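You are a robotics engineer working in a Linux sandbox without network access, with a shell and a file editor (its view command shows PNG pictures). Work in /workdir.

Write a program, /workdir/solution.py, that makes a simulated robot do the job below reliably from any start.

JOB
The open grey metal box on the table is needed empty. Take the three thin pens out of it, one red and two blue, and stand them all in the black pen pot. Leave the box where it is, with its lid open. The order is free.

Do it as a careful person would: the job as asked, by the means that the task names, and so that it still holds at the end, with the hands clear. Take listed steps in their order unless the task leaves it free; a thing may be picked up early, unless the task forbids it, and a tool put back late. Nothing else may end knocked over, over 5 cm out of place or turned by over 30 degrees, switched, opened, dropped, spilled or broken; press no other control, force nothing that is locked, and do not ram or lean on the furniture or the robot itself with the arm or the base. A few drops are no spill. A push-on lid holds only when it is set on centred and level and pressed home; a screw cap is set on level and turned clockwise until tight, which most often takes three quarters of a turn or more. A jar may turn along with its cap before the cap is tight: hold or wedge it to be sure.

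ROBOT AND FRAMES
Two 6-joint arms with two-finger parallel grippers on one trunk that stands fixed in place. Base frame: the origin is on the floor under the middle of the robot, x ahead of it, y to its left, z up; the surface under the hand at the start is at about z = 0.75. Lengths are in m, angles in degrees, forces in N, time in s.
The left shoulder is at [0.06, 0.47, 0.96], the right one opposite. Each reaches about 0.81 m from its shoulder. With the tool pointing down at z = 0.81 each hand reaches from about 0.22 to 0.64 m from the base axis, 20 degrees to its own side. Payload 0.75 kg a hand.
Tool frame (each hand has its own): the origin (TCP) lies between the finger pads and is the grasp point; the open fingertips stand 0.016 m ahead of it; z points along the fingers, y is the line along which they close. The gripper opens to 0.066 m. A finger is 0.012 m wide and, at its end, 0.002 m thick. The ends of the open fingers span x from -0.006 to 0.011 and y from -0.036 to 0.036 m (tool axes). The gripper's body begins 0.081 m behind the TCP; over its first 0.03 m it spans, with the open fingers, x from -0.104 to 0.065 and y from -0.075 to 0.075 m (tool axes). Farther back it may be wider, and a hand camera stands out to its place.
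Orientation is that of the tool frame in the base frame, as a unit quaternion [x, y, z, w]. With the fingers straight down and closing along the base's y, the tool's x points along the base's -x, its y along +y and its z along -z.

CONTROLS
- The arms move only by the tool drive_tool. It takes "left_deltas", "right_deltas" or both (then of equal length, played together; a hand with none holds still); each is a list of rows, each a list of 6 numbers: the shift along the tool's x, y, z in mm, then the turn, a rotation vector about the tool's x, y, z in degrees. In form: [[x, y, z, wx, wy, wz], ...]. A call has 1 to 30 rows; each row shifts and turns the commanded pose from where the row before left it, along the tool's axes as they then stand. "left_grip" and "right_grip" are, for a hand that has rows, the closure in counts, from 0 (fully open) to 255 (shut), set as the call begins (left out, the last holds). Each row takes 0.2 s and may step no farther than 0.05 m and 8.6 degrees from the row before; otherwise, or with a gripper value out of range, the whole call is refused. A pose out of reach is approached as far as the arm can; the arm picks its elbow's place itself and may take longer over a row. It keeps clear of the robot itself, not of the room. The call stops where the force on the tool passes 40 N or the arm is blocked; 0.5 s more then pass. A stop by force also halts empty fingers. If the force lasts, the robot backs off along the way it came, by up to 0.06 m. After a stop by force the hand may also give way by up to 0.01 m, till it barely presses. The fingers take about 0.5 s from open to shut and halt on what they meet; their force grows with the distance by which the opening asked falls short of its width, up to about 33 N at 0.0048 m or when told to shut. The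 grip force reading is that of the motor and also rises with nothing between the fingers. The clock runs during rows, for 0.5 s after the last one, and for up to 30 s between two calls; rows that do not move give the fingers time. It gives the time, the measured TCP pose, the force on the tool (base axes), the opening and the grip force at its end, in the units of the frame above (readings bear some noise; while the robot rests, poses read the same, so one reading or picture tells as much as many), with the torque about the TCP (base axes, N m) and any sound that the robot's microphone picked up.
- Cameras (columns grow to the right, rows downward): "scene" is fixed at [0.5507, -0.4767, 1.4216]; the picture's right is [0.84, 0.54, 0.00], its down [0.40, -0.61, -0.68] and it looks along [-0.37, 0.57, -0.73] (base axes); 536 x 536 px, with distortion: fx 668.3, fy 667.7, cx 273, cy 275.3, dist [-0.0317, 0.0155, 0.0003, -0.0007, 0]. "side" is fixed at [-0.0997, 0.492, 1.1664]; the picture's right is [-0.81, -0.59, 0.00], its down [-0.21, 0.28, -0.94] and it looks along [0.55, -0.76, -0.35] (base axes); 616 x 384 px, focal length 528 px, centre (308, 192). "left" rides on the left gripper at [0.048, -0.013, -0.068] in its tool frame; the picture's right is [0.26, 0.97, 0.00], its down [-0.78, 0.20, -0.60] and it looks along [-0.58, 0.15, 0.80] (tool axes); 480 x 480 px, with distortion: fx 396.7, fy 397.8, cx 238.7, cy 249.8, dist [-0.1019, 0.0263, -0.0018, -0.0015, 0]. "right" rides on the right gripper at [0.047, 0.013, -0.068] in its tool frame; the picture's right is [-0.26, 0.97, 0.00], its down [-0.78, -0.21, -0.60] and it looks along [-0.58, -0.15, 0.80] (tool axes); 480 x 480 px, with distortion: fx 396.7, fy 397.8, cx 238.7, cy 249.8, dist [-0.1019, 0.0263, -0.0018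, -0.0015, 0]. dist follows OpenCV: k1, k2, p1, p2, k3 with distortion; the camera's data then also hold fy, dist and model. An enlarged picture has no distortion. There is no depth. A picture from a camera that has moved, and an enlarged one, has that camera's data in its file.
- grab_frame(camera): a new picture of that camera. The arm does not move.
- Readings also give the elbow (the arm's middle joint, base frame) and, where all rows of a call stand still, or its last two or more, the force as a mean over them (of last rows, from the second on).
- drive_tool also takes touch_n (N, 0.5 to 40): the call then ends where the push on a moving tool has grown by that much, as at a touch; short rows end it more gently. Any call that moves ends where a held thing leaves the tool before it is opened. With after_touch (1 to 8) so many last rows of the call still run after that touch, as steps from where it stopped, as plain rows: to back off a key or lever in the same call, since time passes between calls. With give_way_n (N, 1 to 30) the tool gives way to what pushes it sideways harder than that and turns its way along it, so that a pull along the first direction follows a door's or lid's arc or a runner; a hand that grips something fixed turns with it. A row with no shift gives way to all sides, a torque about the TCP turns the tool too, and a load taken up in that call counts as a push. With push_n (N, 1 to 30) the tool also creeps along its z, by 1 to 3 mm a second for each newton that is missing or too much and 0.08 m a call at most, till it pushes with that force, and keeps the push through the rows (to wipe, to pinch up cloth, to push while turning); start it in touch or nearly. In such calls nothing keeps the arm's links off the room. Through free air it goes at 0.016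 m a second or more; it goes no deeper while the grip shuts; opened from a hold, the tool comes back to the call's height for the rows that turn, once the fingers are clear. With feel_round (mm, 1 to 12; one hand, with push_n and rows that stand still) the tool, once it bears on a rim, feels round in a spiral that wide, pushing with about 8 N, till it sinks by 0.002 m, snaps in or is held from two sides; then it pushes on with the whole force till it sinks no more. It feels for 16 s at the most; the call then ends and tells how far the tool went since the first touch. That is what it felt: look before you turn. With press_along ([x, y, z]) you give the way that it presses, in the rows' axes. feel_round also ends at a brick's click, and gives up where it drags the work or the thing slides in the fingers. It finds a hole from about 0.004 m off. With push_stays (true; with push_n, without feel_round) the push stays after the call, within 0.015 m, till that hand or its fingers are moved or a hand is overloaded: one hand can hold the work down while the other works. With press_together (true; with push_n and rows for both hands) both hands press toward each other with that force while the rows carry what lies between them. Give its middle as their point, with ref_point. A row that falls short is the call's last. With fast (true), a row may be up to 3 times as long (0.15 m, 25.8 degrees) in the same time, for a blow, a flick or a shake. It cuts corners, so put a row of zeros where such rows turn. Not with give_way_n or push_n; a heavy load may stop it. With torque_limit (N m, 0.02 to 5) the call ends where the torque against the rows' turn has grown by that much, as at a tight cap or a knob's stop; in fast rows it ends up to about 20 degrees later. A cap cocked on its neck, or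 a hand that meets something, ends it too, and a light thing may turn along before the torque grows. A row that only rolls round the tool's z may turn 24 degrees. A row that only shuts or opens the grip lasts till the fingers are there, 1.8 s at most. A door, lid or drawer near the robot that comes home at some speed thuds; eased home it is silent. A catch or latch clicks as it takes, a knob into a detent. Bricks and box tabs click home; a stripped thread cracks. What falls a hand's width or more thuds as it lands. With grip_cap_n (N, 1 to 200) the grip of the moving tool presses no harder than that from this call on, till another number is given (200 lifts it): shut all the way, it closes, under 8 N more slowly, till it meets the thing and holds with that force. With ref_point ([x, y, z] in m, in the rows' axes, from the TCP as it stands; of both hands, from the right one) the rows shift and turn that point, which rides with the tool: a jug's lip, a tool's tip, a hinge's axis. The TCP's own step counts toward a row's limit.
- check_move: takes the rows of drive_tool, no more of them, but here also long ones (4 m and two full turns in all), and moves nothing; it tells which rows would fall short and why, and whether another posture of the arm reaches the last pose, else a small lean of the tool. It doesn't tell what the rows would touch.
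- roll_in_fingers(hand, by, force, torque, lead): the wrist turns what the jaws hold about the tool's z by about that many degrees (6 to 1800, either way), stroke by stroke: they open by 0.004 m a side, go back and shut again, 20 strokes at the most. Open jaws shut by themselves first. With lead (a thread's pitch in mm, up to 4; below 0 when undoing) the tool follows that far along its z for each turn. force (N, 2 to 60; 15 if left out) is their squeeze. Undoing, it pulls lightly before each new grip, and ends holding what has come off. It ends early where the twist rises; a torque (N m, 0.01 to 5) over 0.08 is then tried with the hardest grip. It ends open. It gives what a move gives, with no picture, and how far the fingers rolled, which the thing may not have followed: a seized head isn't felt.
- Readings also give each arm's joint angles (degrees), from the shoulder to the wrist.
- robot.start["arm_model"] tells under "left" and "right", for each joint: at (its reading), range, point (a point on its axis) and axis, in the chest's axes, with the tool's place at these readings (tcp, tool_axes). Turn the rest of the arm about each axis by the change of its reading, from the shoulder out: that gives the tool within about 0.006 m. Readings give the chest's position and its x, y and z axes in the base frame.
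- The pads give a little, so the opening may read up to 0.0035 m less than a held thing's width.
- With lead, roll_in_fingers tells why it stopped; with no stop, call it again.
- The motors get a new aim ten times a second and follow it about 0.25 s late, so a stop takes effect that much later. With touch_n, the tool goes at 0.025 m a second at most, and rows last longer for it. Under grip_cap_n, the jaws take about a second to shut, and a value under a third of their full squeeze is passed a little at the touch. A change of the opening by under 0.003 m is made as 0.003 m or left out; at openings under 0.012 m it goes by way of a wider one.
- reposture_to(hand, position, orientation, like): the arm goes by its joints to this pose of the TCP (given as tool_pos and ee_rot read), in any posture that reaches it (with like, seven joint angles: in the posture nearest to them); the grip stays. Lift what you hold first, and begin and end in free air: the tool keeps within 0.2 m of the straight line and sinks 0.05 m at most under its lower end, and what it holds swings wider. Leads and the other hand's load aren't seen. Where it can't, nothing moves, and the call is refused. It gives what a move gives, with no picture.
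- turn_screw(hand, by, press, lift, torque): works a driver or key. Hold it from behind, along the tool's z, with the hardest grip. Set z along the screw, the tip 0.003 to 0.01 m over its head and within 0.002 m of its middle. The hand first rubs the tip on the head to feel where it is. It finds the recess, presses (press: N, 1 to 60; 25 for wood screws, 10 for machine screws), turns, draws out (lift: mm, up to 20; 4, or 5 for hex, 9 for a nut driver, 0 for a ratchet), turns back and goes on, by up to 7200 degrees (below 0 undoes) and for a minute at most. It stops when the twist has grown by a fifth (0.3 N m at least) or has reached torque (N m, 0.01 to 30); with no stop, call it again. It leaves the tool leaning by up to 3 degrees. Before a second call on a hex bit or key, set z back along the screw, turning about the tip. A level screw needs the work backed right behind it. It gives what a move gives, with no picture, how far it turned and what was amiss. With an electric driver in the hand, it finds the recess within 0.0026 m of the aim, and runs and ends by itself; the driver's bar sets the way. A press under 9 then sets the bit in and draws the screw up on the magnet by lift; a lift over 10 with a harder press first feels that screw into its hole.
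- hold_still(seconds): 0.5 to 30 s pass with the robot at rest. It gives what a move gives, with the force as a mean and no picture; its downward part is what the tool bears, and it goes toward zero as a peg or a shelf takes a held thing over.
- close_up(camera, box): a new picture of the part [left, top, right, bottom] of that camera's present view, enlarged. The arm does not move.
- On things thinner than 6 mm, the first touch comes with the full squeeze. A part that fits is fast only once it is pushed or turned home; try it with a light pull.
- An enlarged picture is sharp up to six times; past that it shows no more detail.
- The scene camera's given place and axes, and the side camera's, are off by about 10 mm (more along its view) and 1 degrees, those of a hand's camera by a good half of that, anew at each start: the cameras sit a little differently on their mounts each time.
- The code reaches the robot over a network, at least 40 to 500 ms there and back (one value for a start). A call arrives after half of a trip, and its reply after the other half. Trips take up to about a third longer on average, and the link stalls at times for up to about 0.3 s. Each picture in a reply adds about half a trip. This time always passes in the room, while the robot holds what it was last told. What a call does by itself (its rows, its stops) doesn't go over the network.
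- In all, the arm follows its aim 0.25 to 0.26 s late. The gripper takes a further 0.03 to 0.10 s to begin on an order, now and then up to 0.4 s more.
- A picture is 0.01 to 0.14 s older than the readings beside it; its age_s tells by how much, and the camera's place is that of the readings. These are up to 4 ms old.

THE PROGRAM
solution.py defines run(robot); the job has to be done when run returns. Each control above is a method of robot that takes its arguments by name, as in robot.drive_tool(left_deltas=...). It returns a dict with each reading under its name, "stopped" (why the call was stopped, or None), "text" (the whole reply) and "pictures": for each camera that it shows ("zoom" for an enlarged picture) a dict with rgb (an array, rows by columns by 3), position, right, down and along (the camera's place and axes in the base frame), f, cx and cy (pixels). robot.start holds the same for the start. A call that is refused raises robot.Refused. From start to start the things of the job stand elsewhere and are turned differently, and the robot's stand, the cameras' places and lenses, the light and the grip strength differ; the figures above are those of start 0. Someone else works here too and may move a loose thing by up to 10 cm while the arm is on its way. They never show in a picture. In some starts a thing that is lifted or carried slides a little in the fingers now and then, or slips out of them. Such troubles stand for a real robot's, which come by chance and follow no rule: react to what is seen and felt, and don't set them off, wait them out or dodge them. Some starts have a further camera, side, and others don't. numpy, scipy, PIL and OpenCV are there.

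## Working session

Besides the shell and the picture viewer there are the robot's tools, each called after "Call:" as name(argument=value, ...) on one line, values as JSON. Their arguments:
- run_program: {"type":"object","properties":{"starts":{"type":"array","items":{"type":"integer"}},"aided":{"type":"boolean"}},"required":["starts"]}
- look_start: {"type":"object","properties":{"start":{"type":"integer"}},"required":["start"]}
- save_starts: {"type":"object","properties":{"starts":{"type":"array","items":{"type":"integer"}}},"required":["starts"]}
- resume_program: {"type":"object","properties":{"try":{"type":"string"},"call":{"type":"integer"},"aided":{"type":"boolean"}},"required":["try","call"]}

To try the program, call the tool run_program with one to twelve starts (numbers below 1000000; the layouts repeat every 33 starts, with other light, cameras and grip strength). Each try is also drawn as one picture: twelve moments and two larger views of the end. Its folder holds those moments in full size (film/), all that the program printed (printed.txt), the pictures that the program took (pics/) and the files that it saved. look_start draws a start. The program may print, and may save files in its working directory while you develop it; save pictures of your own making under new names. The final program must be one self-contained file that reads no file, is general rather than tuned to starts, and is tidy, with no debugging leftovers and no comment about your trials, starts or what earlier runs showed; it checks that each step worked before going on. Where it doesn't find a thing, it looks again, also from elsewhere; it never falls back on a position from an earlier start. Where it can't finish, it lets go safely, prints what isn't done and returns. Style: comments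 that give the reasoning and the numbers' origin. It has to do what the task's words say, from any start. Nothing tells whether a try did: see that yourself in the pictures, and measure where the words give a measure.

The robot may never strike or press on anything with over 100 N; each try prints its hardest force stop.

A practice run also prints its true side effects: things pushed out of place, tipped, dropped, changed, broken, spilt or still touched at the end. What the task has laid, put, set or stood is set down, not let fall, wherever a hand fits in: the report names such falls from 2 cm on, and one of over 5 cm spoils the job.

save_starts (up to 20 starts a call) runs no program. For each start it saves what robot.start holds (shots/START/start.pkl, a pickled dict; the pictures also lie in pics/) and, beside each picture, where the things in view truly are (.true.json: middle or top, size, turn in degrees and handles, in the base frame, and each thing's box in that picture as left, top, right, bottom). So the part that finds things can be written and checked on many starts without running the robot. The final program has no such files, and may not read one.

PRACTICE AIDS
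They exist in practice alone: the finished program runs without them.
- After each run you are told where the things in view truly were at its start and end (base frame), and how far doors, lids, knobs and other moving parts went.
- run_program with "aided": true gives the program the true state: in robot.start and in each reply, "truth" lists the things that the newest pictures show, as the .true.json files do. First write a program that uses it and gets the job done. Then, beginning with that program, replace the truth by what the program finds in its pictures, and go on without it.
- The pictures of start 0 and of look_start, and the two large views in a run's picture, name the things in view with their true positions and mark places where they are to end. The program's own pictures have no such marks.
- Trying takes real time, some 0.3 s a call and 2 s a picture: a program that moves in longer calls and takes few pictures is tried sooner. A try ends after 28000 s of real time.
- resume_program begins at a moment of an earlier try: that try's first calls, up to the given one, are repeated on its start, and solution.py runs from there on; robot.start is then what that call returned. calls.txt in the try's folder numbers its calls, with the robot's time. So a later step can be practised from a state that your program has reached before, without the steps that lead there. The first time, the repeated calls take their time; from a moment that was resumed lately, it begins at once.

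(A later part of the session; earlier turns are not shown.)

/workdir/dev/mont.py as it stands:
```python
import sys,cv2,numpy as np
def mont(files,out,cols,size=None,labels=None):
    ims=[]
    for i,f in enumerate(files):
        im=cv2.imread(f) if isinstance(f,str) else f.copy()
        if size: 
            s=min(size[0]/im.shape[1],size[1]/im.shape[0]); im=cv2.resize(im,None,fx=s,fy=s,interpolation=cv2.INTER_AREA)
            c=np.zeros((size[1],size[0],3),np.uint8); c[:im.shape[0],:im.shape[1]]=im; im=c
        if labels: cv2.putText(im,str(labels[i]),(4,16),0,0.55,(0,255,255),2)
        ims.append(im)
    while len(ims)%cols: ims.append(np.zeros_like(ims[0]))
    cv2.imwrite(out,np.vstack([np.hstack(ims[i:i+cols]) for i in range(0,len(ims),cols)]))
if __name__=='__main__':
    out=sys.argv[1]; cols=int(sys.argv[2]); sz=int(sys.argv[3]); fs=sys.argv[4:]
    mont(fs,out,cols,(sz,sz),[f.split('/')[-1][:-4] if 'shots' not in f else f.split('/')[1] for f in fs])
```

Call:
run_program(starts=[0], aided=true)

```text
start 0: the program ran to its end; ended at 9 s after 13 calls; force stops 0; side effects: none; picture: runs/003_start0/film.png
truly, at the start (base frame, m): pen middle [0.4, 0.0, 0.759], turned 0.0 degrees; pen pot top [0.377, -0.154, 0.754], turned -100.0 degrees; pen middle [0.4, 0.05, 0.759], turned 0.0 degrees; pen middle [0.4, 0.1, 0.759], turned 0.0 degrees; cash box hook middle [0.309, 0.139, 0.782], turned to 70.0 degrees (shut 0.0, open 70.0); pen pot middle [0.377, -0.154, 0.799], turned -100.0 degrees; cash box lid middle [0.53, 0.05, 0.883], turned to 105.0 degrees (shut 0.0, open 105.0); cash box middle [0.402, 0.05, 0.776], turned -90.0 degrees; left drawer of the table middle [0.498, 0.26, 0.655], slid to 0.0 (shut 0.0, open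 0.31); right drawer of the table middle [0.498, -0.34, 0.655], slid to 0.0 (shut 0.0, open 0.31)
truly, at the end (base frame, m): pen middle [0.4, 0.0, 0.759], turned 0.0 degrees; pen pot top [0.377, -0.154, 0.754], turned -100.0 degrees; pen middle [0.4, 0.05, 0.759], turned 0.0 degrees; pen middle [0.4, 0.1, 0.759], turned 0.0 degrees; cash box hook middle [0.309, 0.139, 0.782], turned to 70.0 degrees (shut 0.0, open 70.0); pen pot middle [0.377, -0.154, 0.799], turned -100.0 degrees; cash box lid middle [0.53, 0.05, 0.883], turned to 105.0 degrees (shut 0.0, open 105.0); cash box middle [0.402, 0.05, 0.776], turned -90.0 degrees; left drawer of the table middle [0.498, 0.26, 0.655], slid to 0.0 (shut 0.0, open 0.31); right drawer of the table middle [0.498, -0.34, 0.655], slid to 0.0 (shut 0.0, open 0.31)
truly, parts that move: cash box hook turns from 0 (shut) to 70 (open) degrees: 70 at the start, 70 to 70 on the way, 70 at the end; cash box lid turns from 0 (shut) to 105 (open) degrees: 105 at the start, 105 to 105 on the way, 105 at the end; left drawer of the table slides from 0 (shut) to 310 (open) mm: 0 at the start, 0 to 0 on the way, 0 at the end; right drawer of the table slides from 0 (shut) to 310 (open) mm: 0 at the start, 0 to 0 on the way, 0 at the end
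ize': [0.08, 0.08, 0.098], 'yaw': -100.0, 'tilt': 0, 'foot_top_z': [0.75, 0.848]}, {'name': 'cash box lid', 'centre': [0.53, 0.05, 0.883], 'handles': [[0.537, 0.05, 0.974]], 'moves': 'turns', 'axis': [0.0, 1.0, 0.0], 'pivot': [0.486, 0.05, 0.803], 'now': 105.0, 'shut_open': [0.0, 105.0]}, {'name': 'cash box', 'centre': [0.402, 0.05, 0.776], 'size': [0.25, 0.175, 0.053], 'yaw': -90.0, 'tilt': 0, 'foot_top_z': [0.75, 0.803]}, {'name': 'left drawer of the table', 'centre': [0.498, 0.26, 0.655], 'handles': [[0.307, 0.26, 0.665]], 'moves': 'slides', 'axis': [-1.0, 0.0, 0.0], 'now': 0.0, 'shut_open': [0.0, 0.31]}, {'name': 'right drawer of the table', 'centre': [0.498, -0.34, 0.655], 'handles': [[0.307, -0.34, 0.665]], 'moves': 'slides', 'axis': [-1.0, 0.0, 0.0], 'now': 0.0, 'shut_open': [0.0, 0.31]}]
----- hold
clock: 9.3
left_tool_pos: [0.3361, 0.1109, 0.9767]
left_ee_rot: [0.0, 1.0, 0.004, -0.003]
left_force: [-3.5, 3.1, -0.3]
left_mean force: [-2.66, 2.43, -1.01]
left_torque: [-0.17, -0.24, 0.05]
left_finger_gap: 0.0
left_finger_force: 26.0
left_joint angles: [52.4, 20.0, 0.0, 78.7, 0.0, 81.9, 52.3]
left_elbow: [0.157, 0.3438, 1.2219]
right_tool_pos: [0.3359, -0.1106, 0.9902]
right_ee_rot: [-0.001, 1.0, -0.005, -0.004]
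right_force: [-2.6, -3.0, -2.9]
right_mean force: [-3.21, -3.15, -2.34]
right_torque: [0.23, -0.29, 0.01]
right_finger_gap: 0.066
right_finger_force: 0.1
right_joint angles: [52.5, 19.8, 0.0, 76.4, 0.0, 84.6, 52.4]
right_elbow: [0.1559, -0.345, 1.222]
chest position: [-0.0002, 0.0, 0.9599]
chest axes: [[1.0, 0.0, 0.0], [0.0, 1.0, 0.0], [0.0, 0.0, 1.0]]
{'stopped': None, 'text': '...', 'clock': 9.3, 'left_tool_pos': [0.3361, 0.1109, 0.9767], 'left_ee_rot': [0.0, 1.0, 0.004, -0.003], 'left_force': [-3.5, 3.1, -0.3], 'left_mean force': [-2.66, 2.43, -1.01], 'left_torque': [-0.17, -0.24, 0.05], 'left_finger_gap': 0.0, 'left_finger_force': 26.0, 'left_joint angles': [52.4, 20.0, 0.0, 78.7, 0.0, 81.9, 52.3], 'left_elbow': [0.157, 0.3438, 1.2219], 'right_tool_pos': [0.3359, -0.1106, 0.9902], 'right_ee_rot': [-0.001, 1.0, -0.005, -0.004], 'right_force': [-2.6, -3.0, -2.9], 'right_mean force': [-3.21, -3.15, -2.34], 'right_torque': [0.23, -0.29, 0.01], 'right_finger_gap': 0.066, 'right_finger_force': 0.1, 'right_joint angles': [52.5, 19.8, 0.0, 76.4, 0.0, 84.6, 52.4], 'right_elbow': [0.1559, -0.345, 1.222], 'chest position': [-0.0002, 0.0, 0.9599], 'chest axes': [[1.0, 0.0, 0.0], [0.0, 1.0, 0.0], [0.0, 0.0, 1.0]], 'truth': '...', 'pictures': '...'}
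[]
```

```bash
cd /workdir; ls -R runs/003_start0 | head -60; cat runs/003_start0/calls.txt; grep -v "^{'stopped\|^right_\|^chest\|^\[{" runs/003_start0/printed.txt | cut -c1-600
```

```text
runs/003_start0:
calls.txt
film
film.png
pics
printed.txt
solution.py

runs/003_start0/film:
00_0s.png
01_0s.png
02_0s.png
03_5s.png
04_5s.png
05_5s.png
06_5s.png
07_5s.png
08_5s.png
09_9s.png
10_9s.png
11_9s.png

runs/003_start0/pics:
000_left.json
000_left.png
000_right.json
000_right.png
000_scene.json
000_scene.png
000_side.json
000_side.png
007_left.json
007_left.png
008_zoom.json
008_zoom.png
009_zoom.json
009_zoom.png
010_zoom.json
010_zoom.png
011_zoom.json
011_zoom.png
013_left.json
013_left.png
1 0.8 s drive_tool
2 2.1 s drive_tool
3 3.4 s drive_tool
4 4.8 s drive_tool
5 5.0 s check_move
6 5.2 s grab_frame
7 5.5 s close_up
8 5.7 s close_up
9 6.0 s close_up
10 6.2 s close_up
11 7.9 s drive_tool
12 8.0 s grab_frame
13 9.3 s hold_still
/workdir/runs/003_start0 3.13.15 (main, Aug  5 2026, 12:25:43) [GCC 15.3.0] ['Refused', 'start']
----- zero
clock: 0.8
left_tool_pos: [0.3361, 0.1112, 0.9761]
left_ee_rot: [0.0, 1.0, 0.004, -0.004]
left_force: [6.2, -8.8, 4.2]
left_mean force: [5.13, -6.75, 3.85]
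left_torque: [0.33, 0.12, -0.01]
left_finger_gap: 0.066
left_finger_force: 0.1
left_joint angles: [52.4, 20.0, 0.0, 78.8, 0.0, 81.9, 52.3]
left_elbow: [0.157, 0.3438, 1.2219]
left joints allow a turn about the tool's z of: [220.0, -120.0]
[]
----- up30
clock: 2.1
left_tool_pos: [0.3352, 0.1117, 0.9951]
left_ee_rot: [0.001, 1.0, 0.011, -0.009]
left_force: [-1.2, 3.6, -8.7]
left_torque: [-0.18, -0.25, -0.02]
left_finger_gap: 0.066
left_finger_force: 0.1
left_joint angles: [52.5, 20.0, 0.0, 75.1, 0.0, 86.5, 52.3]
left_elbow: [0.157, 0.3438, 1.2219]
left joints allow a turn about the tool's z of: [220.0, -120.0]
[]
----- down30
clock: 3.4
left_tool_pos: [0.3361, 0.1109, 0.9768]
left_ee_rot: [0.0, 1.0, 0.004, -0.003]
left_force: [5.3, -8.0, 4.8]
left_torque: [0.29, 0.12, 0.02]
left_finger_gap: 0.066
left_finger_force: 0.0
left_joint angles: [52.4, 20.0, 0.0, 78.7, 0.0, 82.0, 52.3]
left_elbow: [0.157, 0.3438, 1.2219]
left joints allow a turn about the tool's z of: [220.0, -120.0]
[]
----- grip
clock: 4.8
left_tool_pos: [0.3361, 0.1109, 0.9767]
left_ee_rot: [0.0, 1.0, 0.004, -0.003]
left_force: [-2.4, 2.5, -1.5]
left_mean force: [-0.64, 0.25, -0.03]
left_torque: [-0.21, -0.23, 0.02]
left_finger_gap: 0.033
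left_finger_force: 0.0
left_joint angles: [52.4, 20.0, 0.0, 78.7, 0.0, 81.9, 52.3]
left_elbow: [0.157, 0.3438, 1.2219]
left joints allow a turn about the tool's z of: [220.0, -120.0]
[]
----- check
left hand would fall short: row 2 (row 2: the arm is stretched; short by 0.368 m and 0.0 degrees; no clear posture reaches the last pose from here)
[]
----- grab
taken
['left']
----- zoom
1.92 times; it has an f, cx and cy of its own
['zoom']
{'position': array([-0.0997,  0.492 ,  1.1664]), 'right': array([-0.8078, -0.5895,  0.    ]), 'down': array([-0.208 ,  0.285 , -0.9357]), 'along': array([ 0.5516, -0.7558, -0.3528]), 'f': 1012.8, 'cx': 515.4, 'cy': 291.8, 'age_s': 0.062, 'rgb': (384, 616, 3)}
----- zoom
1.96 times; it has an f, cx and cy of its own
['zoom']
{'position': array([0.2886, 0.0983, 1.0441]), 'right': array([-0.2544,  0.967 ,  0.0109]), 'down': array([0.78  , 0.1986, 0.5935]), 'along': array([ 0.5717,  0.1595, -0.8048]), 'f': 778.6, 'cx': 236.8, 'cy': 259.3, 'age_s': 0.074, 'rgb': (480, 480, 3)}
{'position': array([0.2886, 0.0983, 1.0441]), 'right': array([-0.2544,  0.967 ,  0.0109]), 'down': array([0.78  , 0.1986, 0.5935]), 'along': array([ 0.5717,  0.1595, -0.8048]), 'f': 369.9, 'cx': 237.4, 'cy': 248.9, 'age_s': 0.066, 'rgb': (480, 480, 3)}
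{'position': array([ 0.5507, -0.4767,  1.4216]), 'right': array([0.8408, 0.5413, 0.    ]), 'down': array([ 0.3954, -0.6142, -0.6829]), 'along': array([-0.3697,  0.5742, -0.7305]), 'f': 1271.5, 'cx': 177.6, 'cy': 412.3, 'age_s': 0.094, 'rgb': (536, 536, 3)}
----- grip
clock: 7.9
left_tool_pos: [0.3361, 0.1109, 0.9767]
left_ee_rot: [0.0, 1.0, 0.004, -0.003]
left_force: [-3.0, 1.9, -1.0]
left_mean force: [-2.91, 2.61, -1.34]
left_torque: [-0.2, -0.23, 0.01]
left_finger_gap: 0.0
left_finger_force: 25.9
left_joint angles: [52.4, 20.0, 0.0, 78.7, 0.0, 81.9, 52.3]
left_elbow: [0.157, 0.3438, 1.2219]
left joints allow a turn about the tool's z of: [220.0, -120.0]
[]
----- hold
clock: 9.3
left_tool_pos: [0.3361, 0.1109, 0.9767]
left_ee_rot: [0.0, 1.0, 0.004, -0.003]
left_force: [-3.5, 3.1, -0.3]
left_mean force: [-2.66, 2.43, -1.01]
left_torque: [-0.17, -0.24, 0.05]
left_finger_gap: 0.0
left_finger_force: 26.0
left_joint angles: [52.4, 20.0, 0.0, 78.7, 0.0, 81.9, 52.3]
left_elbow: [0.157, 0.3438, 1.2219]
[]
```

```bash
cd /workdir; python3 dev/mont.py pics/m.png 2 616 runs/003_start0/pics/{007_left,013_left,008_zoom,011_zoom}.png
```

```text
(no output)
```

View /workdir/pics/m.png

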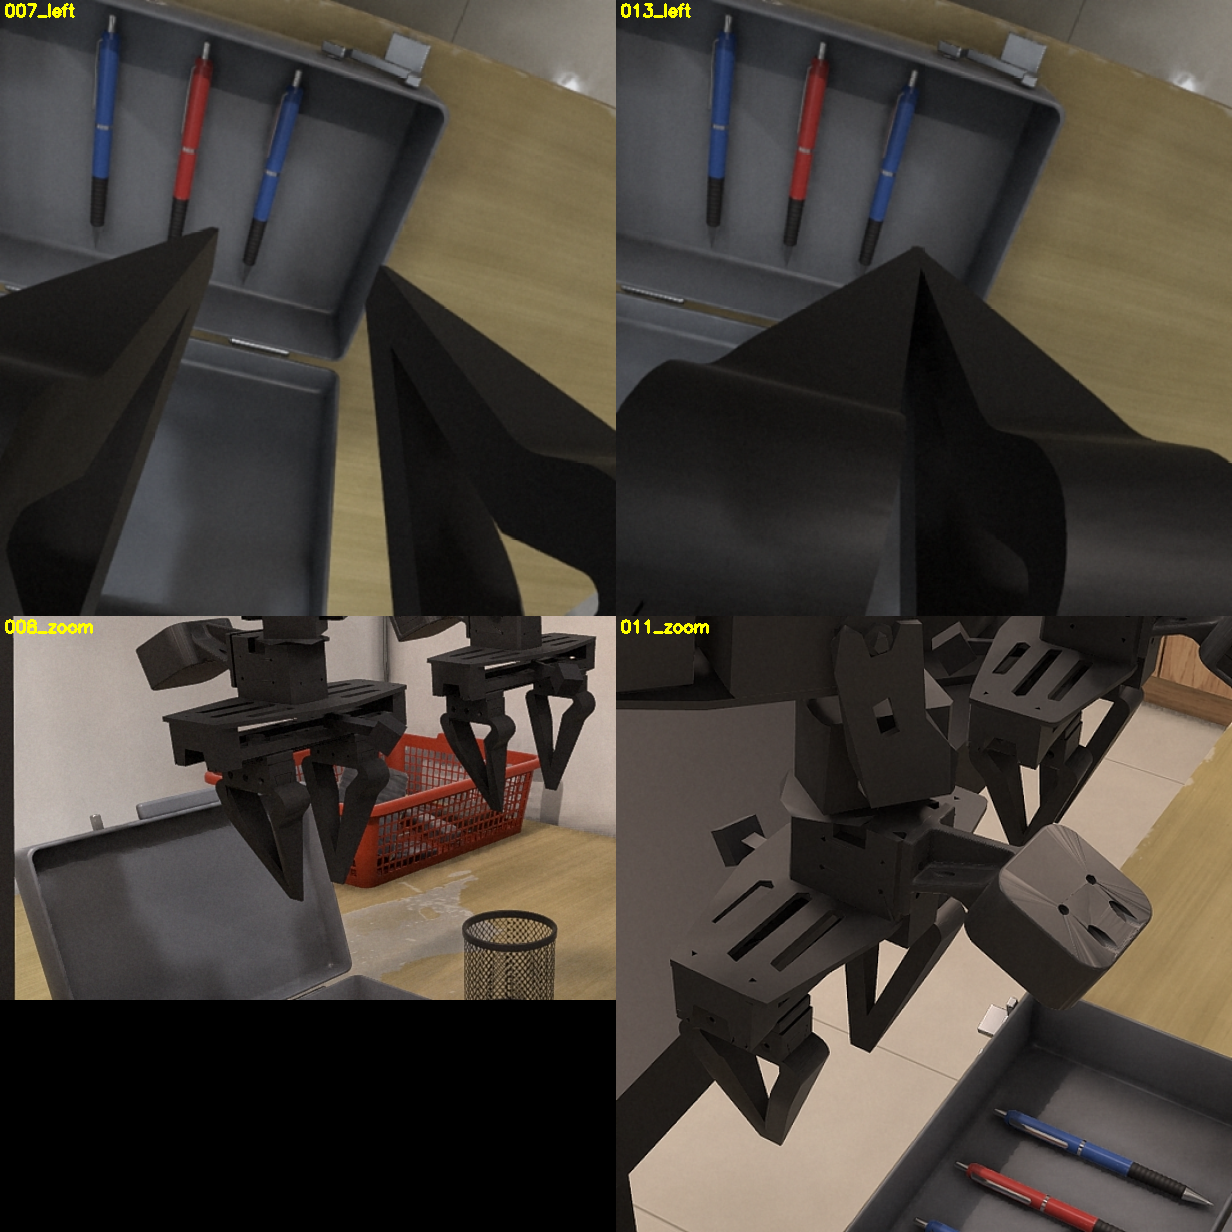

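```bash
cd /workdir; cat shots/1/pics/000_left.true.json; echo; cat > dev/truepose.py <<'E'
import json,pickle,numpy as np,cv2,itertools
from scipy.optimize import least_squares
from scipy.spatial.transform import Rotation as Rot
def proj(c,R,p,X,dist=True):
    Y=(X-p)@R
    x=Y[:,0]/Y[:,2];y=Y[:,1]/Y[:,2]
    if dist and 'dist' in c:
        k1,k2,p1,p2,k3=c['dist'];r2=x*x+y*y;g=1+k1*r2+k2*r2*r2
        x,y=x*g+2*p1*x*y+p2*(r2+2*x*x),y*g+p1*(r2+2*y*y)+2*p2*x*y
    return np.c_[c['f']*x+c['cx'],c.get('fy',c['f'])*y+c['cy']]
def corners(t,yaw=True):
    s=np.array(t['size'])/2
    P=np.array(list(itertools.product([-1,1],repeat=3)))*s
    P=Rot.from_euler('z',t['yaw'],degrees=True).apply(P)
    if not yaw:
        m=np.abs(P).max(0);P=np.array(list(itertools.product([-1,1],repeat=3)))*m
    return P+t['centre']
def fit(c,things,names=('pen','pen pot','cash box'),verbose=False):
    R0=np.c_[c['right'],c['down'],c['along']];p0=np.array(c['position'])
    h,w=c['rgb'].shape[:2] if 'rgb' in c else (480,480)
    ts=[t for t in things if t['name'] in names and 'box' in t and 'centre' in t]
    def res(v):
        R=Rot.from_rotvec(v[:3]).as_matrix()@R0;p=p0+v[3:]
        out=[]
        for t in ts:
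            u=proj(c,R,p,corners(t));b=np.r_[u.min(0),u.max(0)]
            ok=np.array([t['box'][0]>0,t['box'][1]>0,t['box'][2]<w-1,t['box'][3]<h-1])
            out+=list(((b-t['box'])*ok))
        return np.r_[out,v[:3]*1,v[3:]*5]
    s=least_squares(res,np.zeros(6),loss='soft_l1')
    if verbose: print([t['name'] for t in ts],np.round(s.fun,1))
    return s.x,s.fun[:-6]
if __name__=='__main__':
  for s in range(3):
    d=pickle.load(open(f'shots/{s}/start.pkl','rb'))
    for cam in ('scene','side','left'):
        th=json.load(open(f'shots/{s}/pics/000_{cam}.true.json'))['things']
        v,r=fit(d['pictures'][cam],th,verbose=True)
        print(s,cam,np.round(np.degrees(v[:3]),2),np.round(v[3:]*1000,1))
E
python3 dev/truepose.py
```

```text
{"time_s": 0.0, "things": [{"name": "pen", "centre": [0.45, 0.02, 0.759], "size": [0.142, 0.012, 0.01], "yaw": 0.0, "tilt": 0, "foot_top_z": [0.754, 0.764], "box": [48, 78, 65, 143]}, {"name": "pen pot", "top": [0.475, -0.155, 0.754], "size": [0.055, 0.055], "yaw": -8.0}, {"name": "pen", "centre": [0.45, 0.07, 0.759], "size": [0.142, 0.012, 0.01], "yaw": 0.0, "tilt": 0, "foot_top_z": [0.754, 0.764], "box": [99, 92, 119, 217]}, {"name": "pen", "centre": [0.45, 0.12, 0.759], "size": [0.142, 0.012, 0.01], "yaw": 0.0, "tilt": 0, "foot_top_z": [0.754, 0.764], "box": [145, 106, 173, 227]}, {"name": "cash box hook", "centre": [0.359, 0.159, 0.782], "handles": [[0.352, 0.168, 0.782]], "moves": "turns", "axis": [-1.0, 0.0, 0.0], "pivot": [0.362, 0.135, 0.78], "now": 70.0, "shut_open": [0.0, 70.0], "box": [175, 82, 239, 116]}, {"name": "pen pot", "centre": [0.475, -0.155, 0.799], "size": [0.08, 0.08, 0.098], "yaw": -8.0, "tilt": 0, "foot_top_z": [0.75, 0.848]}, {"name": "cash box lid", "centre": [0.58, 0.07, 0.883], "handles": [[0.587, 0.07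, 0.974]], "moves": "turns", "axis": [0.0, 1.0, 0.0], "pivot": [0.536, 0.07, 0.803], "now": 105.0, "shut_open": [0.0, 105.0], "box": [-19, 248, 206, 455]}, {"name": "cash box", "centre": [0.452, 0.07, 0.776], "size": [0.25, 0.175, 0.053], "yaw": -90.0, "tilt": 0, "foot_top_z": [0.75, 0.803], "box": [-19, 33, 249, 274]}]}
['pen', 'pen', 'pen', 'pen pot', 'cash box'] [  2.9   0.7  -0.    1.1   1.6  -0.5  -1.3   0.5   0.3  -1.3  -1.6   0.7
 -10.8  -2.8  12.3   8.7   0.7  -0.7  -1.4  -0.9  -0.1   0.1  -0.    0.4
   0.2   0.4]
0 scene [-5.22  4.97 -1.01] [78.  39.8 72.3]
['pen', 'pen', 'pen', 'pen pot', 'cash box'] [  0.1   0.    1.9   1.8  -0.9  -0.2   1.3   1.1   0.3  -1.6  -0.6   0.7
 -18.9  -0.9   2.   -0.5   0.1   6.4 -11.4 -14.5   0.   -0.2   0.2  -1.1
  -0.4  -0.3]
0 side [  2.7  -11.57   9.52] [-222.2  -80.8  -69.8]
['pen', 'pen', 'pen', 'cash box'] [-0.2  0.8 -0.1 21.8  0.3  0.1  0.2 -4.5 -2.7 -0.8  3.7 -3.9 -0.  -0.
 -0.3  1.5 -0.1 -0.2  0.  -0.3  0.1 -0.1]
0 left [ -4.77 -10.1    0.13] [-57.4  14.5 -15.9]
['pen', 'pen', 'pen', 'pen pot', 'cash box'] [ 2.7 -0.2 -0.8  0.9  1.3 -0.3 -0.7  0.4  0.2 -2.3 -1.4 -0.7 -9.7 -1.1
  4.1  4.7  2.3  0.3 -1.1  0.3 -0.1  0.  -0.   0.3  0.4  0.6]
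1 scene [-7.8  2.2 -0.1] [ 66.9  72.3 120.2]
['pen', 'pen', 'pen', 'pen pot', 'cash box'] [ 0.3 -1.1 -1.1  0.1 -0.2 -0.7 -0.5  0.1 -0.5 -0.7 -0.9  1.2  1.7 -3.4
 -0.   4.2  0.6  1.3  2.7  0.   0.   0.1  0.   0.1 -0.   0.1]
1 side [1.32 3.8  0.72] [25.6 -0.1 13.6]
['pen', 'pen', 'pen', 'cash box'] [-0.4 -1.3  2.8 60.7 -1.1 -0.5  0.6 -2.3 -3.8  0.4  0.1 -1.5 -0.   5.5
  0.4  0.7 -0.  -0.2  0.  -0.3  0.  -0.1]
1 left [-1.8  -9.91  1.37] [-69.3   2.2 -25.8]
['pen', 'pen', 'pen', 'cash box', 'pen pot'] [-1.5  0.   1.3  0.1 -1.  -0.7  0.3 -0.1 -0.  -0.7 -0.5 -0.   1.8  2.
  0.1  0.  -4.  -1.1 11.6 11.5  0.1  0.3 -0.1  0.9 -0.3 -0.3]
2 scene [ 3.66 14.41 -4.03] [183.  -68.2 -68.4]
['pen', 'pen', 'pen', 'cash box', 'pen pot'] [ 0.1 -0.7  0.8  1.1  0.5 -0.6  0.5  0.9  1.  -1.4  0.   1.3 -3.7  4.5
 -3.2 -1.  -8.6 -0.4  0.6 -0.2  0.  -0.   0.  -0.4  0.1  0.2]
2 side [ 2.38 -2.76  1.74] [-70.3  23.1  35.7]
['pen', 'pen', 'pen', 'cash box'] [-1.2 -3.8  2.9 14.2  0.1 -0.4  0.8 32.2 -5.   2.1  1.5 -7.9 -0.  -0.
 -1.  -0.5  0.  -0.2  0.  -0.4  0.  -0.1]
2 left [  1.13 -10.95   1.23] [-81.6   2.8 -23.7]
```

```bash
cd /workdir; cat > dev/lib0.py <<'E'
import numpy as np, pickle, cv2
from scipy.spatial.transform import Rotation as Rot
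def rv(v): return Rot.from_rotvec(v).as_matrix()
def unit(v):
    v=np.asarray(v,float); return v/np.linalg.norm(v)
class Kin:
    def __init__(s,start,side):
        m=start['arm_model'][side]; k=[0,1,3,4,5,6]
        c=np.array(start['chest position'])
        s.at=np.radians(np.array(m['at'])[k]); s.rng=np.radians(np.array(m['range'])[k])
        s.pt=np.array(m['point'])[k]+c; s.ax=np.array([unit(a) for a in np.array(m['axis'])[k]])
        s.p0=np.array(m['tcp'])+c; s.R0=Rot.from_matrix(np.array(m['tool_axes']).T).as_matrix()
    def fk(s,q,jac=False):
        R=np.eye(3);t=np.zeros(3);P=[];A=[]
        for i in range(6):
            P.append(R@s.pt[i]+t);A.append(R@s.ax[i])
            Q=rv(s.ax[i]*(q[i]-s.at[i])); t=t+R@(s.pt[i]-Q@s.pt[i]); R=R@Q
        p=R@s.p0+t; Rt=R@s.R0
        if jac:
            J=np.array([np.r_[np.cross(a,p-o),a] for a,o in zip(A,P)]).T
            return p,Rt,J
        return p,Rt
    def ik(s,p,R,q):
        q=np.array(q,float)
        for _ in range(60):
            pp,RR,J=s.fk(q,True)
            e=np.r_[p-pp,Rot.from_matrix(R@RR.T).as_rotvec()]
            if np.abs(e).max()<1e-6: break
            d=np.linalg.solve(J.T@J+1e-5*np.eye(6),J.T@e); q+=d*min(1,0.3/np.abs(d).max())
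        return q,np.abs(e).max()
class Hand:
    def __init__(s,robot,side,log):
        s.robot=robot;s.side=side;s.kin=Kin(robot.start,side);s.log=log;s.read(robot.start);s.cp=s.p.copy();s.cR=s.R.copy()
    def read(s,r):
        d=s.side; s.p=np.array(r[d+'_tool_pos']);s.R=Rot.from_quat(r[d+'_ee_rot']).as_matrix()
        s.q=np.radians(np.array(r[d+'_joint angles'])[[0,1,3,4,5,6]]);s.F=np.array(r[d+'_force']);s.gap=r[d+'_finger_gap'];s.r=r
    def go(s,p,R=None,grip=None,step=0.03,extra=0,**kw):
        R=s.cR if R is None else R; p=np.array(p,float)
        w=Rot.from_matrix(s.cR.T@R).as_rotvec()
        n=max(1,int(np.ceil(max(np.linalg.norm(p-s.cp)/step,np.degrees(np.linalg.norm(w))/7))))
        rows=[];Rk=s.cR
        for i in range(n):
            rows.append([*(Rk.T@(p-s.cp)/n*1000).tolist(),*np.degrees(w/n).tolist()]);Rk=Rk@rv(w/n)
        rows+=[[0]*6]*extra
        for i in range(0,len(rows),30):
            a={s.side+'_deltas':rows[i:i+30],**kw}
            if grip is not None:a[s.side+'_grip']=grip
            r=s.robot.drive_tool(**a)
        s.cp=p;s.cR=R;s.read(r)
        qc,e=s.kin.ik(p,R,s.q)
        s.log.append(dict(kind='go',side=s.side,cp=p,cR=R,qc=qc,r={k:v for k,v in r.items() if k not in('pictures',)}))
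        print(s.side,'cmd',np.round(p,3),'err',np.round((s.p-p)*1000,1),np.round(np.degrees(Rot.from_matrix(s.R@R.T).as_rotvec()),1),'dq',np.round(np.degrees(s.q-qc),2),'q',np.round(np.degrees(s.q)),'F',s.F,'gap',s.gap,r['stopped'] or '')
        return r
    def shot(s,cam=None,box=None,tag=''):
        cam=cam or s.side
        r=s.robot.close_up(camera=cam,box=box) if box else s.robot.grab_frame(camera=cam)
        pic=list(r['pictures'].values())[0]
        s.log.append(dict(kind='pic',side=s.side,cam=cam,tag=tag,pic=pic,q=s.q,p=s.p,R=s.R,gap=s.gap,truth=r.get('truth')))
        return pic
def toolR(yaw=0,tilt=0,lean=0):
    return (Rot.from_euler('z',yaw,degrees=True)*Rot.from_euler('x',lean,degrees=True)*Rot.from_euler('y',180-tilt,degrees=True)).as_matrix()
def project(c,X):
    Y=(np.atleast_2d(X)-c['position'])@np.c_[c['right'],c['down'],c['along']]
    x=Y[:,0]/Y[:,2];y=Y[:,1]/Y[:,2]
    if 'dist' in c:
        k1,k2,p1,p2,k3=c['dist'];r2=x*x+y*y;g=1+k1*r2+k2*r2*r2
        x,y=x*g+2*p1*x*y+p2*(r2+2*x*x),y*g+p1*(r2+2*y*y)+2*p2*x*y
    return np.c_[c['f']*x+c['cx'],c.get('fy',c['f'])*y+c['cy']]
def zoombox(c,X,half):
    u=project(c,X)[0];r=half*c['f']/np.linalg.norm(np.array(X)-c['position']);h,w=c['rgb'].shape[:2]
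    u=np.clip(u,[r,r],[w-r,h-r])
    return [int(max(0,u[0]-r)),int(max(0,u[1]-r)),int(min(w,u[0]+r)),int(min(h,u[1]+r))]
def things(r,name): return [t for t in r['truth'] if t['name']==name and 'centre' in t]
E
cat > dev/e1.py <<'E'
def run(robot):
    log=[dict(kind='start',r=robot.start)];L=Hand(robot,'left',log);Rr=Hand(robot,'right',log)
    box=np.array(things(robot.start,'cash box')[0]['centre'])
    try:
        for i in range(4): L.go(L.cp+[0,0,0.005])
        for i in range(5): L.go(L.cp+[0,0,-0.005])
        for i in range(4): L.go(L.cp+[0.005,0,0])
        for i in range(5): L.go(L.cp+[-0.005,0,0])
        for H,O in((L,Rr),(Rr,L)):
            sg=1 if O.side=='left' else -1
            O.go([0.3,0.33*sg,1.03],toolR())
            for dx,dy,z,yaw,tilt in [(-0.07,0,0.97,0,0),(-0.07,0,0.90,0,0),(-0.05,-0.04,0.90,0,20),(-0.05,0.04,0.90,0,20),(-0.04,0.04,0.90,0,35),(-0.04,0.0,0.84,0,35),(-0.04,0.0,0.92,30,20),(-0.04,0.0,0.92,-30,20),(-0.07,0,0.97,0,0)]:
                H.go([box[0]+dx,box[1]+dy,z],toolR(yaw,tilt),grip=0); H.shot()
    finally:
        pickle.dump(log,open('log.pkl','wb'))
E
cat dev/lib0.py dev/e1.py > solution.py
```

```text
(no output)
```

Call:
run_program(starts=[11], aided=true)

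```text
start 11: the program ran to its end; ended at 64 s after 56 calls; force stops 1, the hardest at 40 N; side effects: none; picture: runs/004_start11/film.png
truly, at the start (base frame, m): pen middle [0.358, 0.0, 0.759], turned 0.0 degrees; pen pot top [0.418, -0.224, 0.754], turned 3.0 degrees; pen middle [0.358, 0.05, 0.759], turned 0.0 degrees; pen middle [0.358, 0.1, 0.759], turned 0.0 degrees; cash box lid middle [0.488, 0.05, 0.883], turned to 105.0 degrees (shut 0.0, open 105.0); cash box hook middle [0.267, 0.139, 0.782], turned to 70.0 degrees (shut 0.0, open 70.0); cash box middle [0.36, 0.05, 0.776], turned -90.0 degrees; pen pot middle [0.418, -0.224, 0.799], turned 3.0 degrees; small flat parcel middle [0.626, -0.445, 0.761], turned -108.0 degrees
truly, at the end (base frame, m): pen middle [0.358, 0.0, 0.759], turned 0.0 degrees; pen pot top [0.418, -0.224, 0.754], turned 3.0 degrees; pen middle [0.358, 0.05, 0.759], turned 0.0 degrees; pen middle [0.358, 0.1, 0.759], turned 0.0 degrees; cash box hook middle [0.267, 0.139, 0.782], turned to 70.0 degrees (shut 0.0, open 70.0); cash box middle [0.36, 0.05, 0.776], turned -90.0 degrees; cash box lid middle [0.488, 0.05, 0.883], turned to 105.0 degrees (shut 0.0, open 105.0); pen pot middle [0.418, -0.224, 0.799], turned 3.0 degrees
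truly, parts that move: cash box lid turns from 0 (shut) to 105 (open) degrees: 105 at the start, 105 to 105 on the way, 105 at the end; cash box hook turns from 0 (shut) to 70 (open) degrees: 70 at the start, 70 to 70 on the way, 70 at the end
.02 -1.15  0.82  0.14  0.5  -0.29] q [ 71.  30.  97. -45.  50. 100.] F [-5.1 14.3  4.1] gap 0.0659 
left cmd [0.32 0.05 0.92] err [-0.3  0.7  5.7] [-0.  -0.5 -0.5] dq [ 0.14 -0.59  0.08 -0.4   0.31 -0.31] q [ 66.  31.  74. -21.  78. 101.] F [-8.4 19.4 -2.1] gap 0.0659 
left cmd [0.32 0.05 0.92] err [ -1.8  -0.5 -10.6] [1.4 0.4 0.2] dq [ 0.38  1.51 -0.52 -0.51  0.64  0.73] q [ 63.  21.  92. -14.  52.  40.] F [  8.  -18.8  -1.7] gap 0.0659 
left cmd [0.29 0.05 0.97] err [-1.3  1.4  3.9] [-0.3 -0.7 -0.5] dq [ 0.19 -0.97  0.73 -0.44 -0.49 -0.26] q [62. 24. 73. -0. 82. 61.] F [-10.5  18.4  -4.9] gap 0.0659 
left cmd [0.3  0.33 1.03] err [ 1.  -1.9  0.3] [-0.3  0.3 -0. ] dq [-0.07  0.4  -0.39  0.38  0.05 -0.02] q [ 30. -15. 111.   0.  83.  30.] F [12.2 -7.8  3.1] gap 0.0659 
right cmd [0.29 0.05 0.97] err [ 0.  -2.1 -1.6] [-0.7 -0.3  0.3] dq [ 0.14 -2.63  5.59 -0.64 -2.48 -0.42] q [ 66.  56.  16.  -1. 108.  66.] F [ -5.9 -16.5  -3.3] gap 0.0659 
right cmd [0.29 0.05 0.9 ] err [ -1.5  -6.2 -23.5] [-3.1  0.7  0.5] dq [ 0.04  2.18  0.29 -0.54  0.6  -0.3 ] q [66. 52. 41. -0. 89. 66.] F [ 0.2  0.7 -6.5] gap 0.0659 
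right cmd [0.31 0.01 0.9 ] err [ -0.5  -3.1 -14.7] [-2.   0.5  0.1] dq [ 0.01  1.6  -0.04 -0.22  0.39 -0.2 ] q [ 69.  38.  70. -20.  69.  76.] F [ 8.8 24.1 -1.7] gap 0.0659 
right cmd [0.31 0.09 0.9 ] err [ 1.4 -1.5  3.2] [ 0.  -0.5 -0.1] dq [-0.04 -1.    1.59 -0.56 -0.73  0.28] q [ 72.  60.  25. -20.  89.  71.] F [ -9.6 -31.4  -3.3] gap 0.0659 
right cmd [0.32 0.09 0.9 ] err [ -4.1  -3.8 -23.4] [-2.3  4.7 -0.4] dq [-0.86  2.98 -2.9   4.38  2.48 -2.65] q [ 75.  58.  36. -30.  81.  78.] F [ -6.9 -26.6  -3.8] gap 0.0659 stopped in row 3 (right hand): the force on the tool passed its limit at 40 N (the readings are from after the stop); the commanded pose is now the measured one
right cmd [0.32 0.05 0.84] err [-11.1  -7.7 -36.2] [-3.7  5.6 -0.4] dq [-0.5   3.58 -1.56  5.55  1.45 -3.5 ] q [ 74.  51.  63. -33.  64.  87.] F [ 7.6 28.  -6.7] gap 0.0659 
right cmd [0.32 0.05 0.92] err [ -4.4  -7.6 -40.2] [-3.8  5.8 -0.7] dq [-1.26  4.33 -1.27  4.45  2.47 -2.08] q [66. 42. 61. -9. 67. 40.] F [-2.1 -2.  -8.9] gap 0.0659 
right cmd [0.32 0.05 0.92] err [ -0.9  -2.4 -13.7] [-0.9  5.3  6.1] dq [-1.4  -5.97 13.7   4.95 -6.69 -4.31] q [ 69.  64.  15. -16. 105.  88.] F [ -4.  -12.5   0.5] gap 0.0659 
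right cmd [0.29 0.05 0.97] err [  5.1  -5.3 -42.8] [-4.   2.5  0.9] dq [-0.86  1.97  4.69  0.56 -1.98 -1.62] q [ 65.  61.  16.   1. 108.  64.] F [ 6.7 14.  -2.8] gap 0.0659
```

```bash
cd /workdir; head -29 runs/004_start11/printed.txt | cut -c1-200; python3 dev/mont.py pics/m.png 3 400 $(ls runs/004_start11/pics/*_left.png | tail -9)
```

```text
left cmd [0.342 0.092 0.995] err [-0.6  1.  -4.1] [ 0.5  0.2 -0. ] dq [-0.    0.16  0.57 -0.09 -0.28  0.06] q [53. 24. 70. -0. 87. 53.] F [-6.9 11.7 -8.5] gap 0.0659 
left cmd [0.342 0.092 1.   ] err [-1.1  1.  -4.1] [0.5 0.3 0. ] dq [-0.    0.21  0.54  0.11 -0.21  0.06] q [53. 24. 69.  0. 88. 53.] F [-7.8 12.  -7.9] gap 0.0659 
left cmd [0.342 0.092 1.005] err [-0.8  1.2 -4.2] [0.5 0.5 0. ] dq [-0.    0.24  0.44  0.11 -0.04  0.06] q [53. 24. 68.  0. 90. 53.] F [-8.4 12.1 -8.3] gap 0.0659 
left cmd [0.342 0.092 1.01 ] err [-0.8  0.8 -3.1] [0.5 0.5 0.1] dq [-0.    0.26  0.27  0.11  0.11  0.06] q [53. 24. 67.  0. 91. 53.] F [-9.2 11.4 -8.8] gap 0.0659 
left cmd [0.342 0.092 1.005] err [ 0.8 -0.9  2.4] [-0.1  0.   0. ] dq [-0.    0.24 -0.86  0.11  0.56  0.06] q [53. 24. 67.  0. 90. 53.] F [ 5.7 -9.6  6.4] gap 0.0659 
left cmd [0.342 0.092 1.   ] err [ 0.6 -0.3  1.2] [ 0.  -0.   0.1] dq [-0.1   0.21 -0.56  0.11  0.39 -0.04] q [53. 24. 68.  0. 89. 53.] F [ 7.5 -9.9  6. ] gap 0.0659 
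left cmd [0.342 0.092 0.995] err [ 0.7 -0.5  2. ] [-0.1 -0.   0.1] dq [-0.1   0.16 -0.63  0.11  0.32 -0.04] q [53. 24. 69.  0. 88. 53.] F [ 7.6 -9.3  6.3] gap 0.0659 
left cmd [0.342 0.092 0.99 ] err [ 0.9 -0.6  3.4] [-0.2 -0.   0.1] dq [-0.1   0.09 -0.78  0.11  0.53 -0.04] q [53. 24. 70.  0. 87. 53.] F [ 5.7 -9.2  7.1] gap 0.0659 
left cmd [0.342 0.092 0.985] err [ 0.8 -0.6  4.1] [-0.3 -0.1  0.1] dq [-0.1   0.   -0.8   0.11  0.54 -0.04] q [53. 24. 70.  0. 86. 53.] F [ 6.4 -9.1  6.5] gap 0.0659 
left cmd [0.347 0.092 0.985] err [-1.8  0.6  3.8] [-0.3 -0.1  0.1] dq [ 0.08 -0.55  0.24  0.12  0.16  0.14] q [53. 24. 70.  0. 86. 53.] F [-13.7  16.9  -6. ] gap 0.0659 
left cmd [0.352 0.092 0.985] err [-1.9  0.7  4.8] [-0.3 -0.1  0.1] dq [ 0.06 -0.61  0.1   0.13  0.26  0.12] q [52. 24. 69.  0. 87. 52.] F [-13.8  16.6  -6.3] gap 0.0659 
left cmd [0.357 0.092 0.985] err [-1.9  0.8  4.1] [-0.3 -0.1  0. ] dq [ 0.03 -0.7   0.3   0.13  0.14  0.09] q [52. 25. 68.  0. 87. 52.] F [-14.5  17.6  -6.9] gap 0.0659 
left cmd [0.362 0.092 0.985] err [-2.2  0.8  4.5] [-0.3 -0.1  0.1] dq [ 0.09 -0.69  0.33  0.14  0.11  0.15] q [52. 26. 67.  0. 88. 51.] F [-15.2  16.7  -7.4] gap 0.0659 
left cmd [0.357 0.092 0.985] err [ 2.6 -0.1  4.2] [-0.2 -0.1  0. ] dq [-0.27  0.1  -0.9   0.13  0.54 -0.31] q [52. 26. 67.  0. 88. 51.] F [0.8 0.  2.8] gap 0.0659 
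left cmd [0.352 0.092 0.985] err [ 2.4  0.2 -1.6] [0.3 0.3 0. ] dq [-0.34  0.79 -0.9   0.13  0.66 -0.38] q [52. 26. 68.  0. 87. 52.] F [ 10.8 -12.2   5. ] gap 0.0659 
left cmd [0.347 0.092 0.985] err [ 2.6 -0.5 -7.1] [0.8 0.7 0. ] dq [-0.32  1.45 -0.86  0.12  0.56 -0.26] q [53. 26. 69.  0. 87. 52.] F [ 13.8 -17.7   4.7] gap 0.0659 
left cmd [0.342 0.092 0.985] err [  2.3  -0.7 -10.5] [1.1 0.9 0. ] dq [-0.3   1.8  -0.8   0.11  0.44 -0.24] q [53. 26. 70.  0. 86. 53.] F [ 15.  -19.7   4.2] gap 0.0659 
left cmd [0.337 0.092 0.985] err [  2.2  -0.7 -10.4] [1.1 0.9 0. ] dq [-0.19  1.74 -0.71  0.11  0.41 -0.23] q [54. 25. 72.  0. 86. 53.] F [ 15.4 -19.6   3.2] gap 0.0659 
right cmd [ 0.3  -0.33  1.03] err [ 4.   2.  -1.3] [-0.3  0.5  0.1] dq [-0.08  1.3  -0.99 -0.02  0.23 -0.23] q [ 30. -14. 111.   0.  84.  30.] F [12.6  8.5  4.7] gap 0.0659 
left cmd [0.29 0.05 0.97] err [0.3 1.7 2.6] [-0.   0.   0.1] dq [-0.21 -0.37  0.03  0.06  0.31 -0.06] q [61. 25. 72.  0. 83. 61.] F [0.1 1.4 1. ] gap 0.0659 
left cmd [0.29 0.05 0.9 ] err [ 1.  -3.4  9.3] [-0.9 -0.5  0.2] dq [ 0.09 -0.59 -1.01 -0.04  0.57  0.25] q [61. 28. 79.  0. 72. 62.] F [ 2.5 -3.   7.5] gap 0.0659 
left cmd [0.31 0.01 0.9 ] err [-0.4  3.4  3.5] [0.1 0.4 0.4] dq [-0.27 -0.7   0.49  0.43  0.36 -0.08] q [ 68.  31.  77. -20.  66.  76.] F [-6.7 18.6 -0.3] gap 0.0659 
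left cmd [0.31 0.09 0.9 ] err [-2.4 -1.7 -7.5] [1.  0.4 0.3] dq [ 0.43  1.39 -0.67 -0.1   0.57  0.49] q [ 65.  20.  97. -22.  57.  76.] F [  7.6 -18.   -1.2] gap 0.0659 
left cmd [0.32 0.09 0.9 ] err [ 0.3  1.  -6.6] [1.1 0.4 0.2] dq [-0.08  1.09 -0.51  0.5   0.54 -0.52] q [ 69.  20. 103. -42.  53.  94.] F [  7.  -16.   -3.5] gap 0.0659 
left cmd [0.32 0.05 0.84] err [-0.5  4.2  5.5] [ 0.3 -0.2  0.3] dq [-0.02 -1.15  0.82  0.14  0.5  -0.29] q [ 71.  30.  97. -45.  50. 100.] F [-5.1 14.3  4.1] gap 0.0659 
left cmd [0.32 0.05 0.92] err [-0.3  0.7  5.7] [-0.  -0.5 -0.5] dq [ 0.14 -0.59  0.08 -0.4   0.31 -0.31] q [ 66.  31.  74. -21.  78. 101.] F [-8.4 19.4 -2.1] gap 0.0659 
left cmd [0.32 0.05 0.92] err [ -1.8  -0.5 -10.6] [1.4 0.4 0.2] dq [ 0.38  1.51 -0.52 -0.51  0.64  0.73] q [ 63.  21.  92. -14.  52.  40.] F [  8.  -18.8  -1.7] gap 0.0659 
left cmd [0.29 0.05 0.97] err [-1.3  1.4  3.9] [-0.3 -0.7 -0.5] dq [ 0.19 -0.97  0.73 -0.44 -0.49 -0.26] q [62. 24. 73. -0. 82. 61.] F [-10.5  18.4  -4.9] gap 0.0659 
left cmd [0.3  0.33 1.03] err [ 1.  -1.9  0.3] [-0.3  0.3 -0. ] dq [-0.07  0.4  -0.39  0.38  0.05 -0.02] q [ 30. -15. 111.   0.  83.  30.] F [12.2 -7.8  3.1] gap 0.0659 
```

View /workdir/pics/m.png

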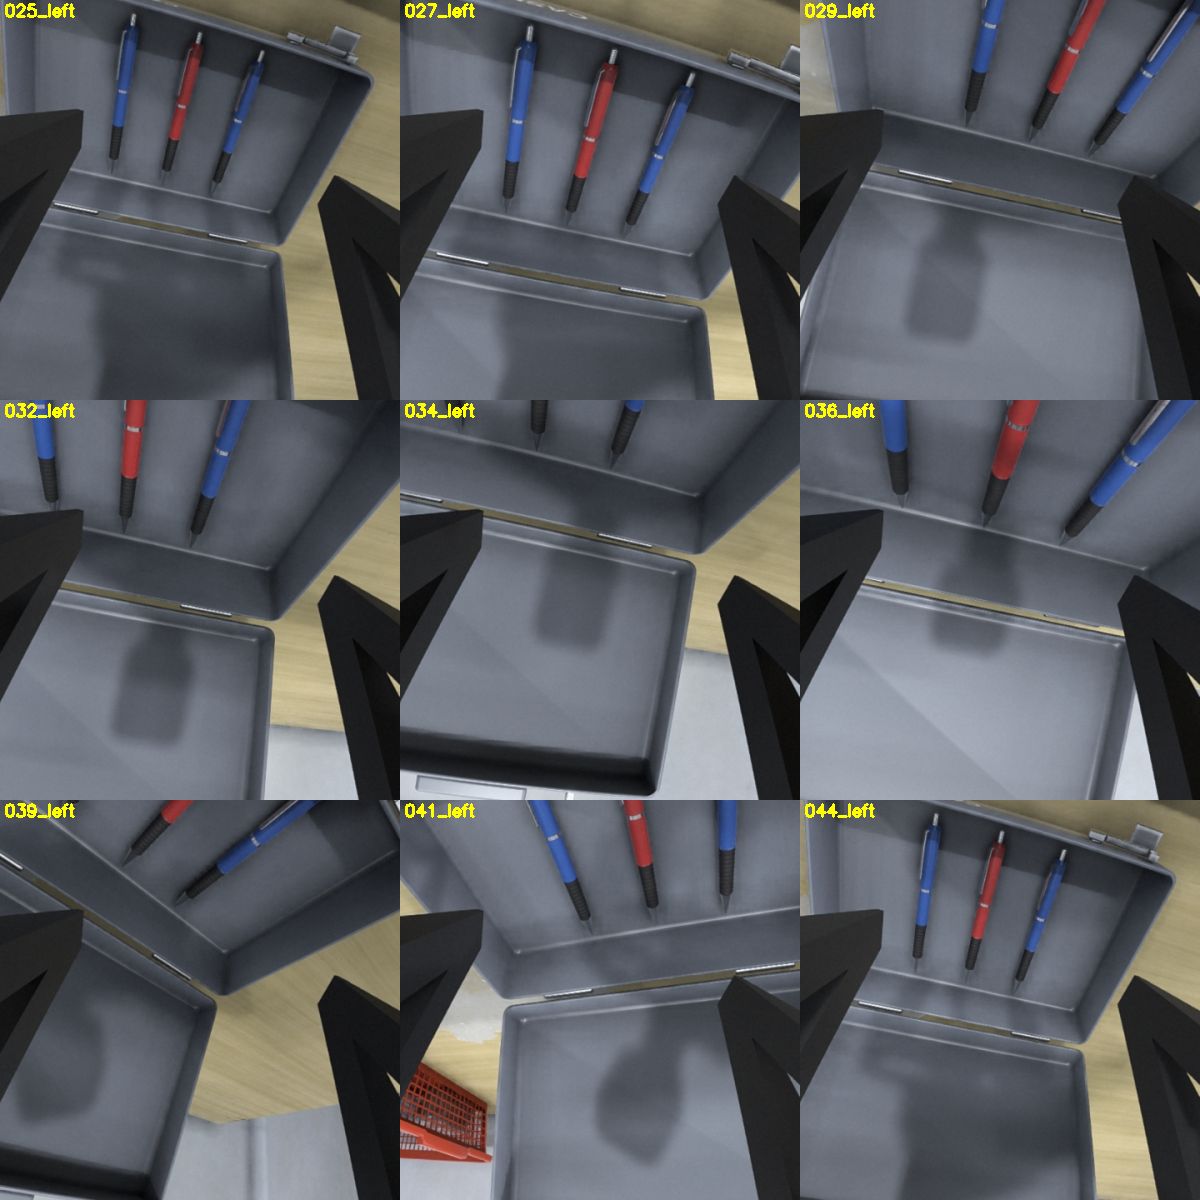

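```bash
cd /workdir; cat >> dev/lib0.py <<'E'
def lookR(start,side,campos,target,up=(0,0,1)):
    """tool pose that puts the hand camera at campos looking at target"""
    c=start['pictures'][side];R=Rot.from_quat(start[side+'_ee_rot']).as_matrix();p=np.array(start[side+'_tool_pos'])
    Rc=R.T@np.c_[c['right'],c['down'],c['along']];pc=R.T@(c['position']-p)
    a=unit(np.array(target)-campos);r=unit(np.cross(up,a));d=np.cross(a,r)
    Rt=Rot.from_matrix(np.c_[r,d,a]@Rc.T).as_matrix()
    return np.array(campos)-Rt@pc,Rt
E
cat > dev/e2.py <<'E'
def run(robot):
    log=[dict(kind='start',r=robot.start)];L=Hand(robot,'left',log);Rr=Hand(robot,'right',log)
    box=np.array(things(robot.start,'cash box')[0]['centre']);pot=np.array(things(robot.start,'pen pot')[0]['centre'])
    sc=robot.start['pictures']['scene']
    try:
        L.go([0.33,0.12,1.0],toolR(),grip=140)
        Rr.go([0.3,-0.3,1.05],toolR())
        L.shot('scene',zoombox(sc,box+[0,0,-0.015],0.08))
        L.shot('scene',zoombox(sc,box,0.17))
        L.shot('scene',zoombox(sc,pot,0.08))
        Rr.go([0.28,-0.2,1.05],toolR(90,0))
        Rr.go([0.31,-0.17,1.0],toolR(90,68));Rr.shot()
        L.go([0.33,0.12,1.0],toolR(-90));Rr.shot()
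        L.go([0.33,0.12,1.0],toolR(-90),grip=255,extra=3);Rr.shot()
        Rr.go([0.28,-0.3,1.05],toolR())
        L.go([box[0]-0.07,box[1],0.95],toolR(0,-15),grip=0);L.shot();L.shot(box=[100,0,380,280])
        Rr.go([pot[0]-0.04,pot[1],0.97],toolR(0,0));Rr.shot()
    finally:
        pickle.dump(log,open('log.pkl','wb'))
E
cat dev/lib0.py dev/e2.py > solution.py
```

```text
(no output)
```

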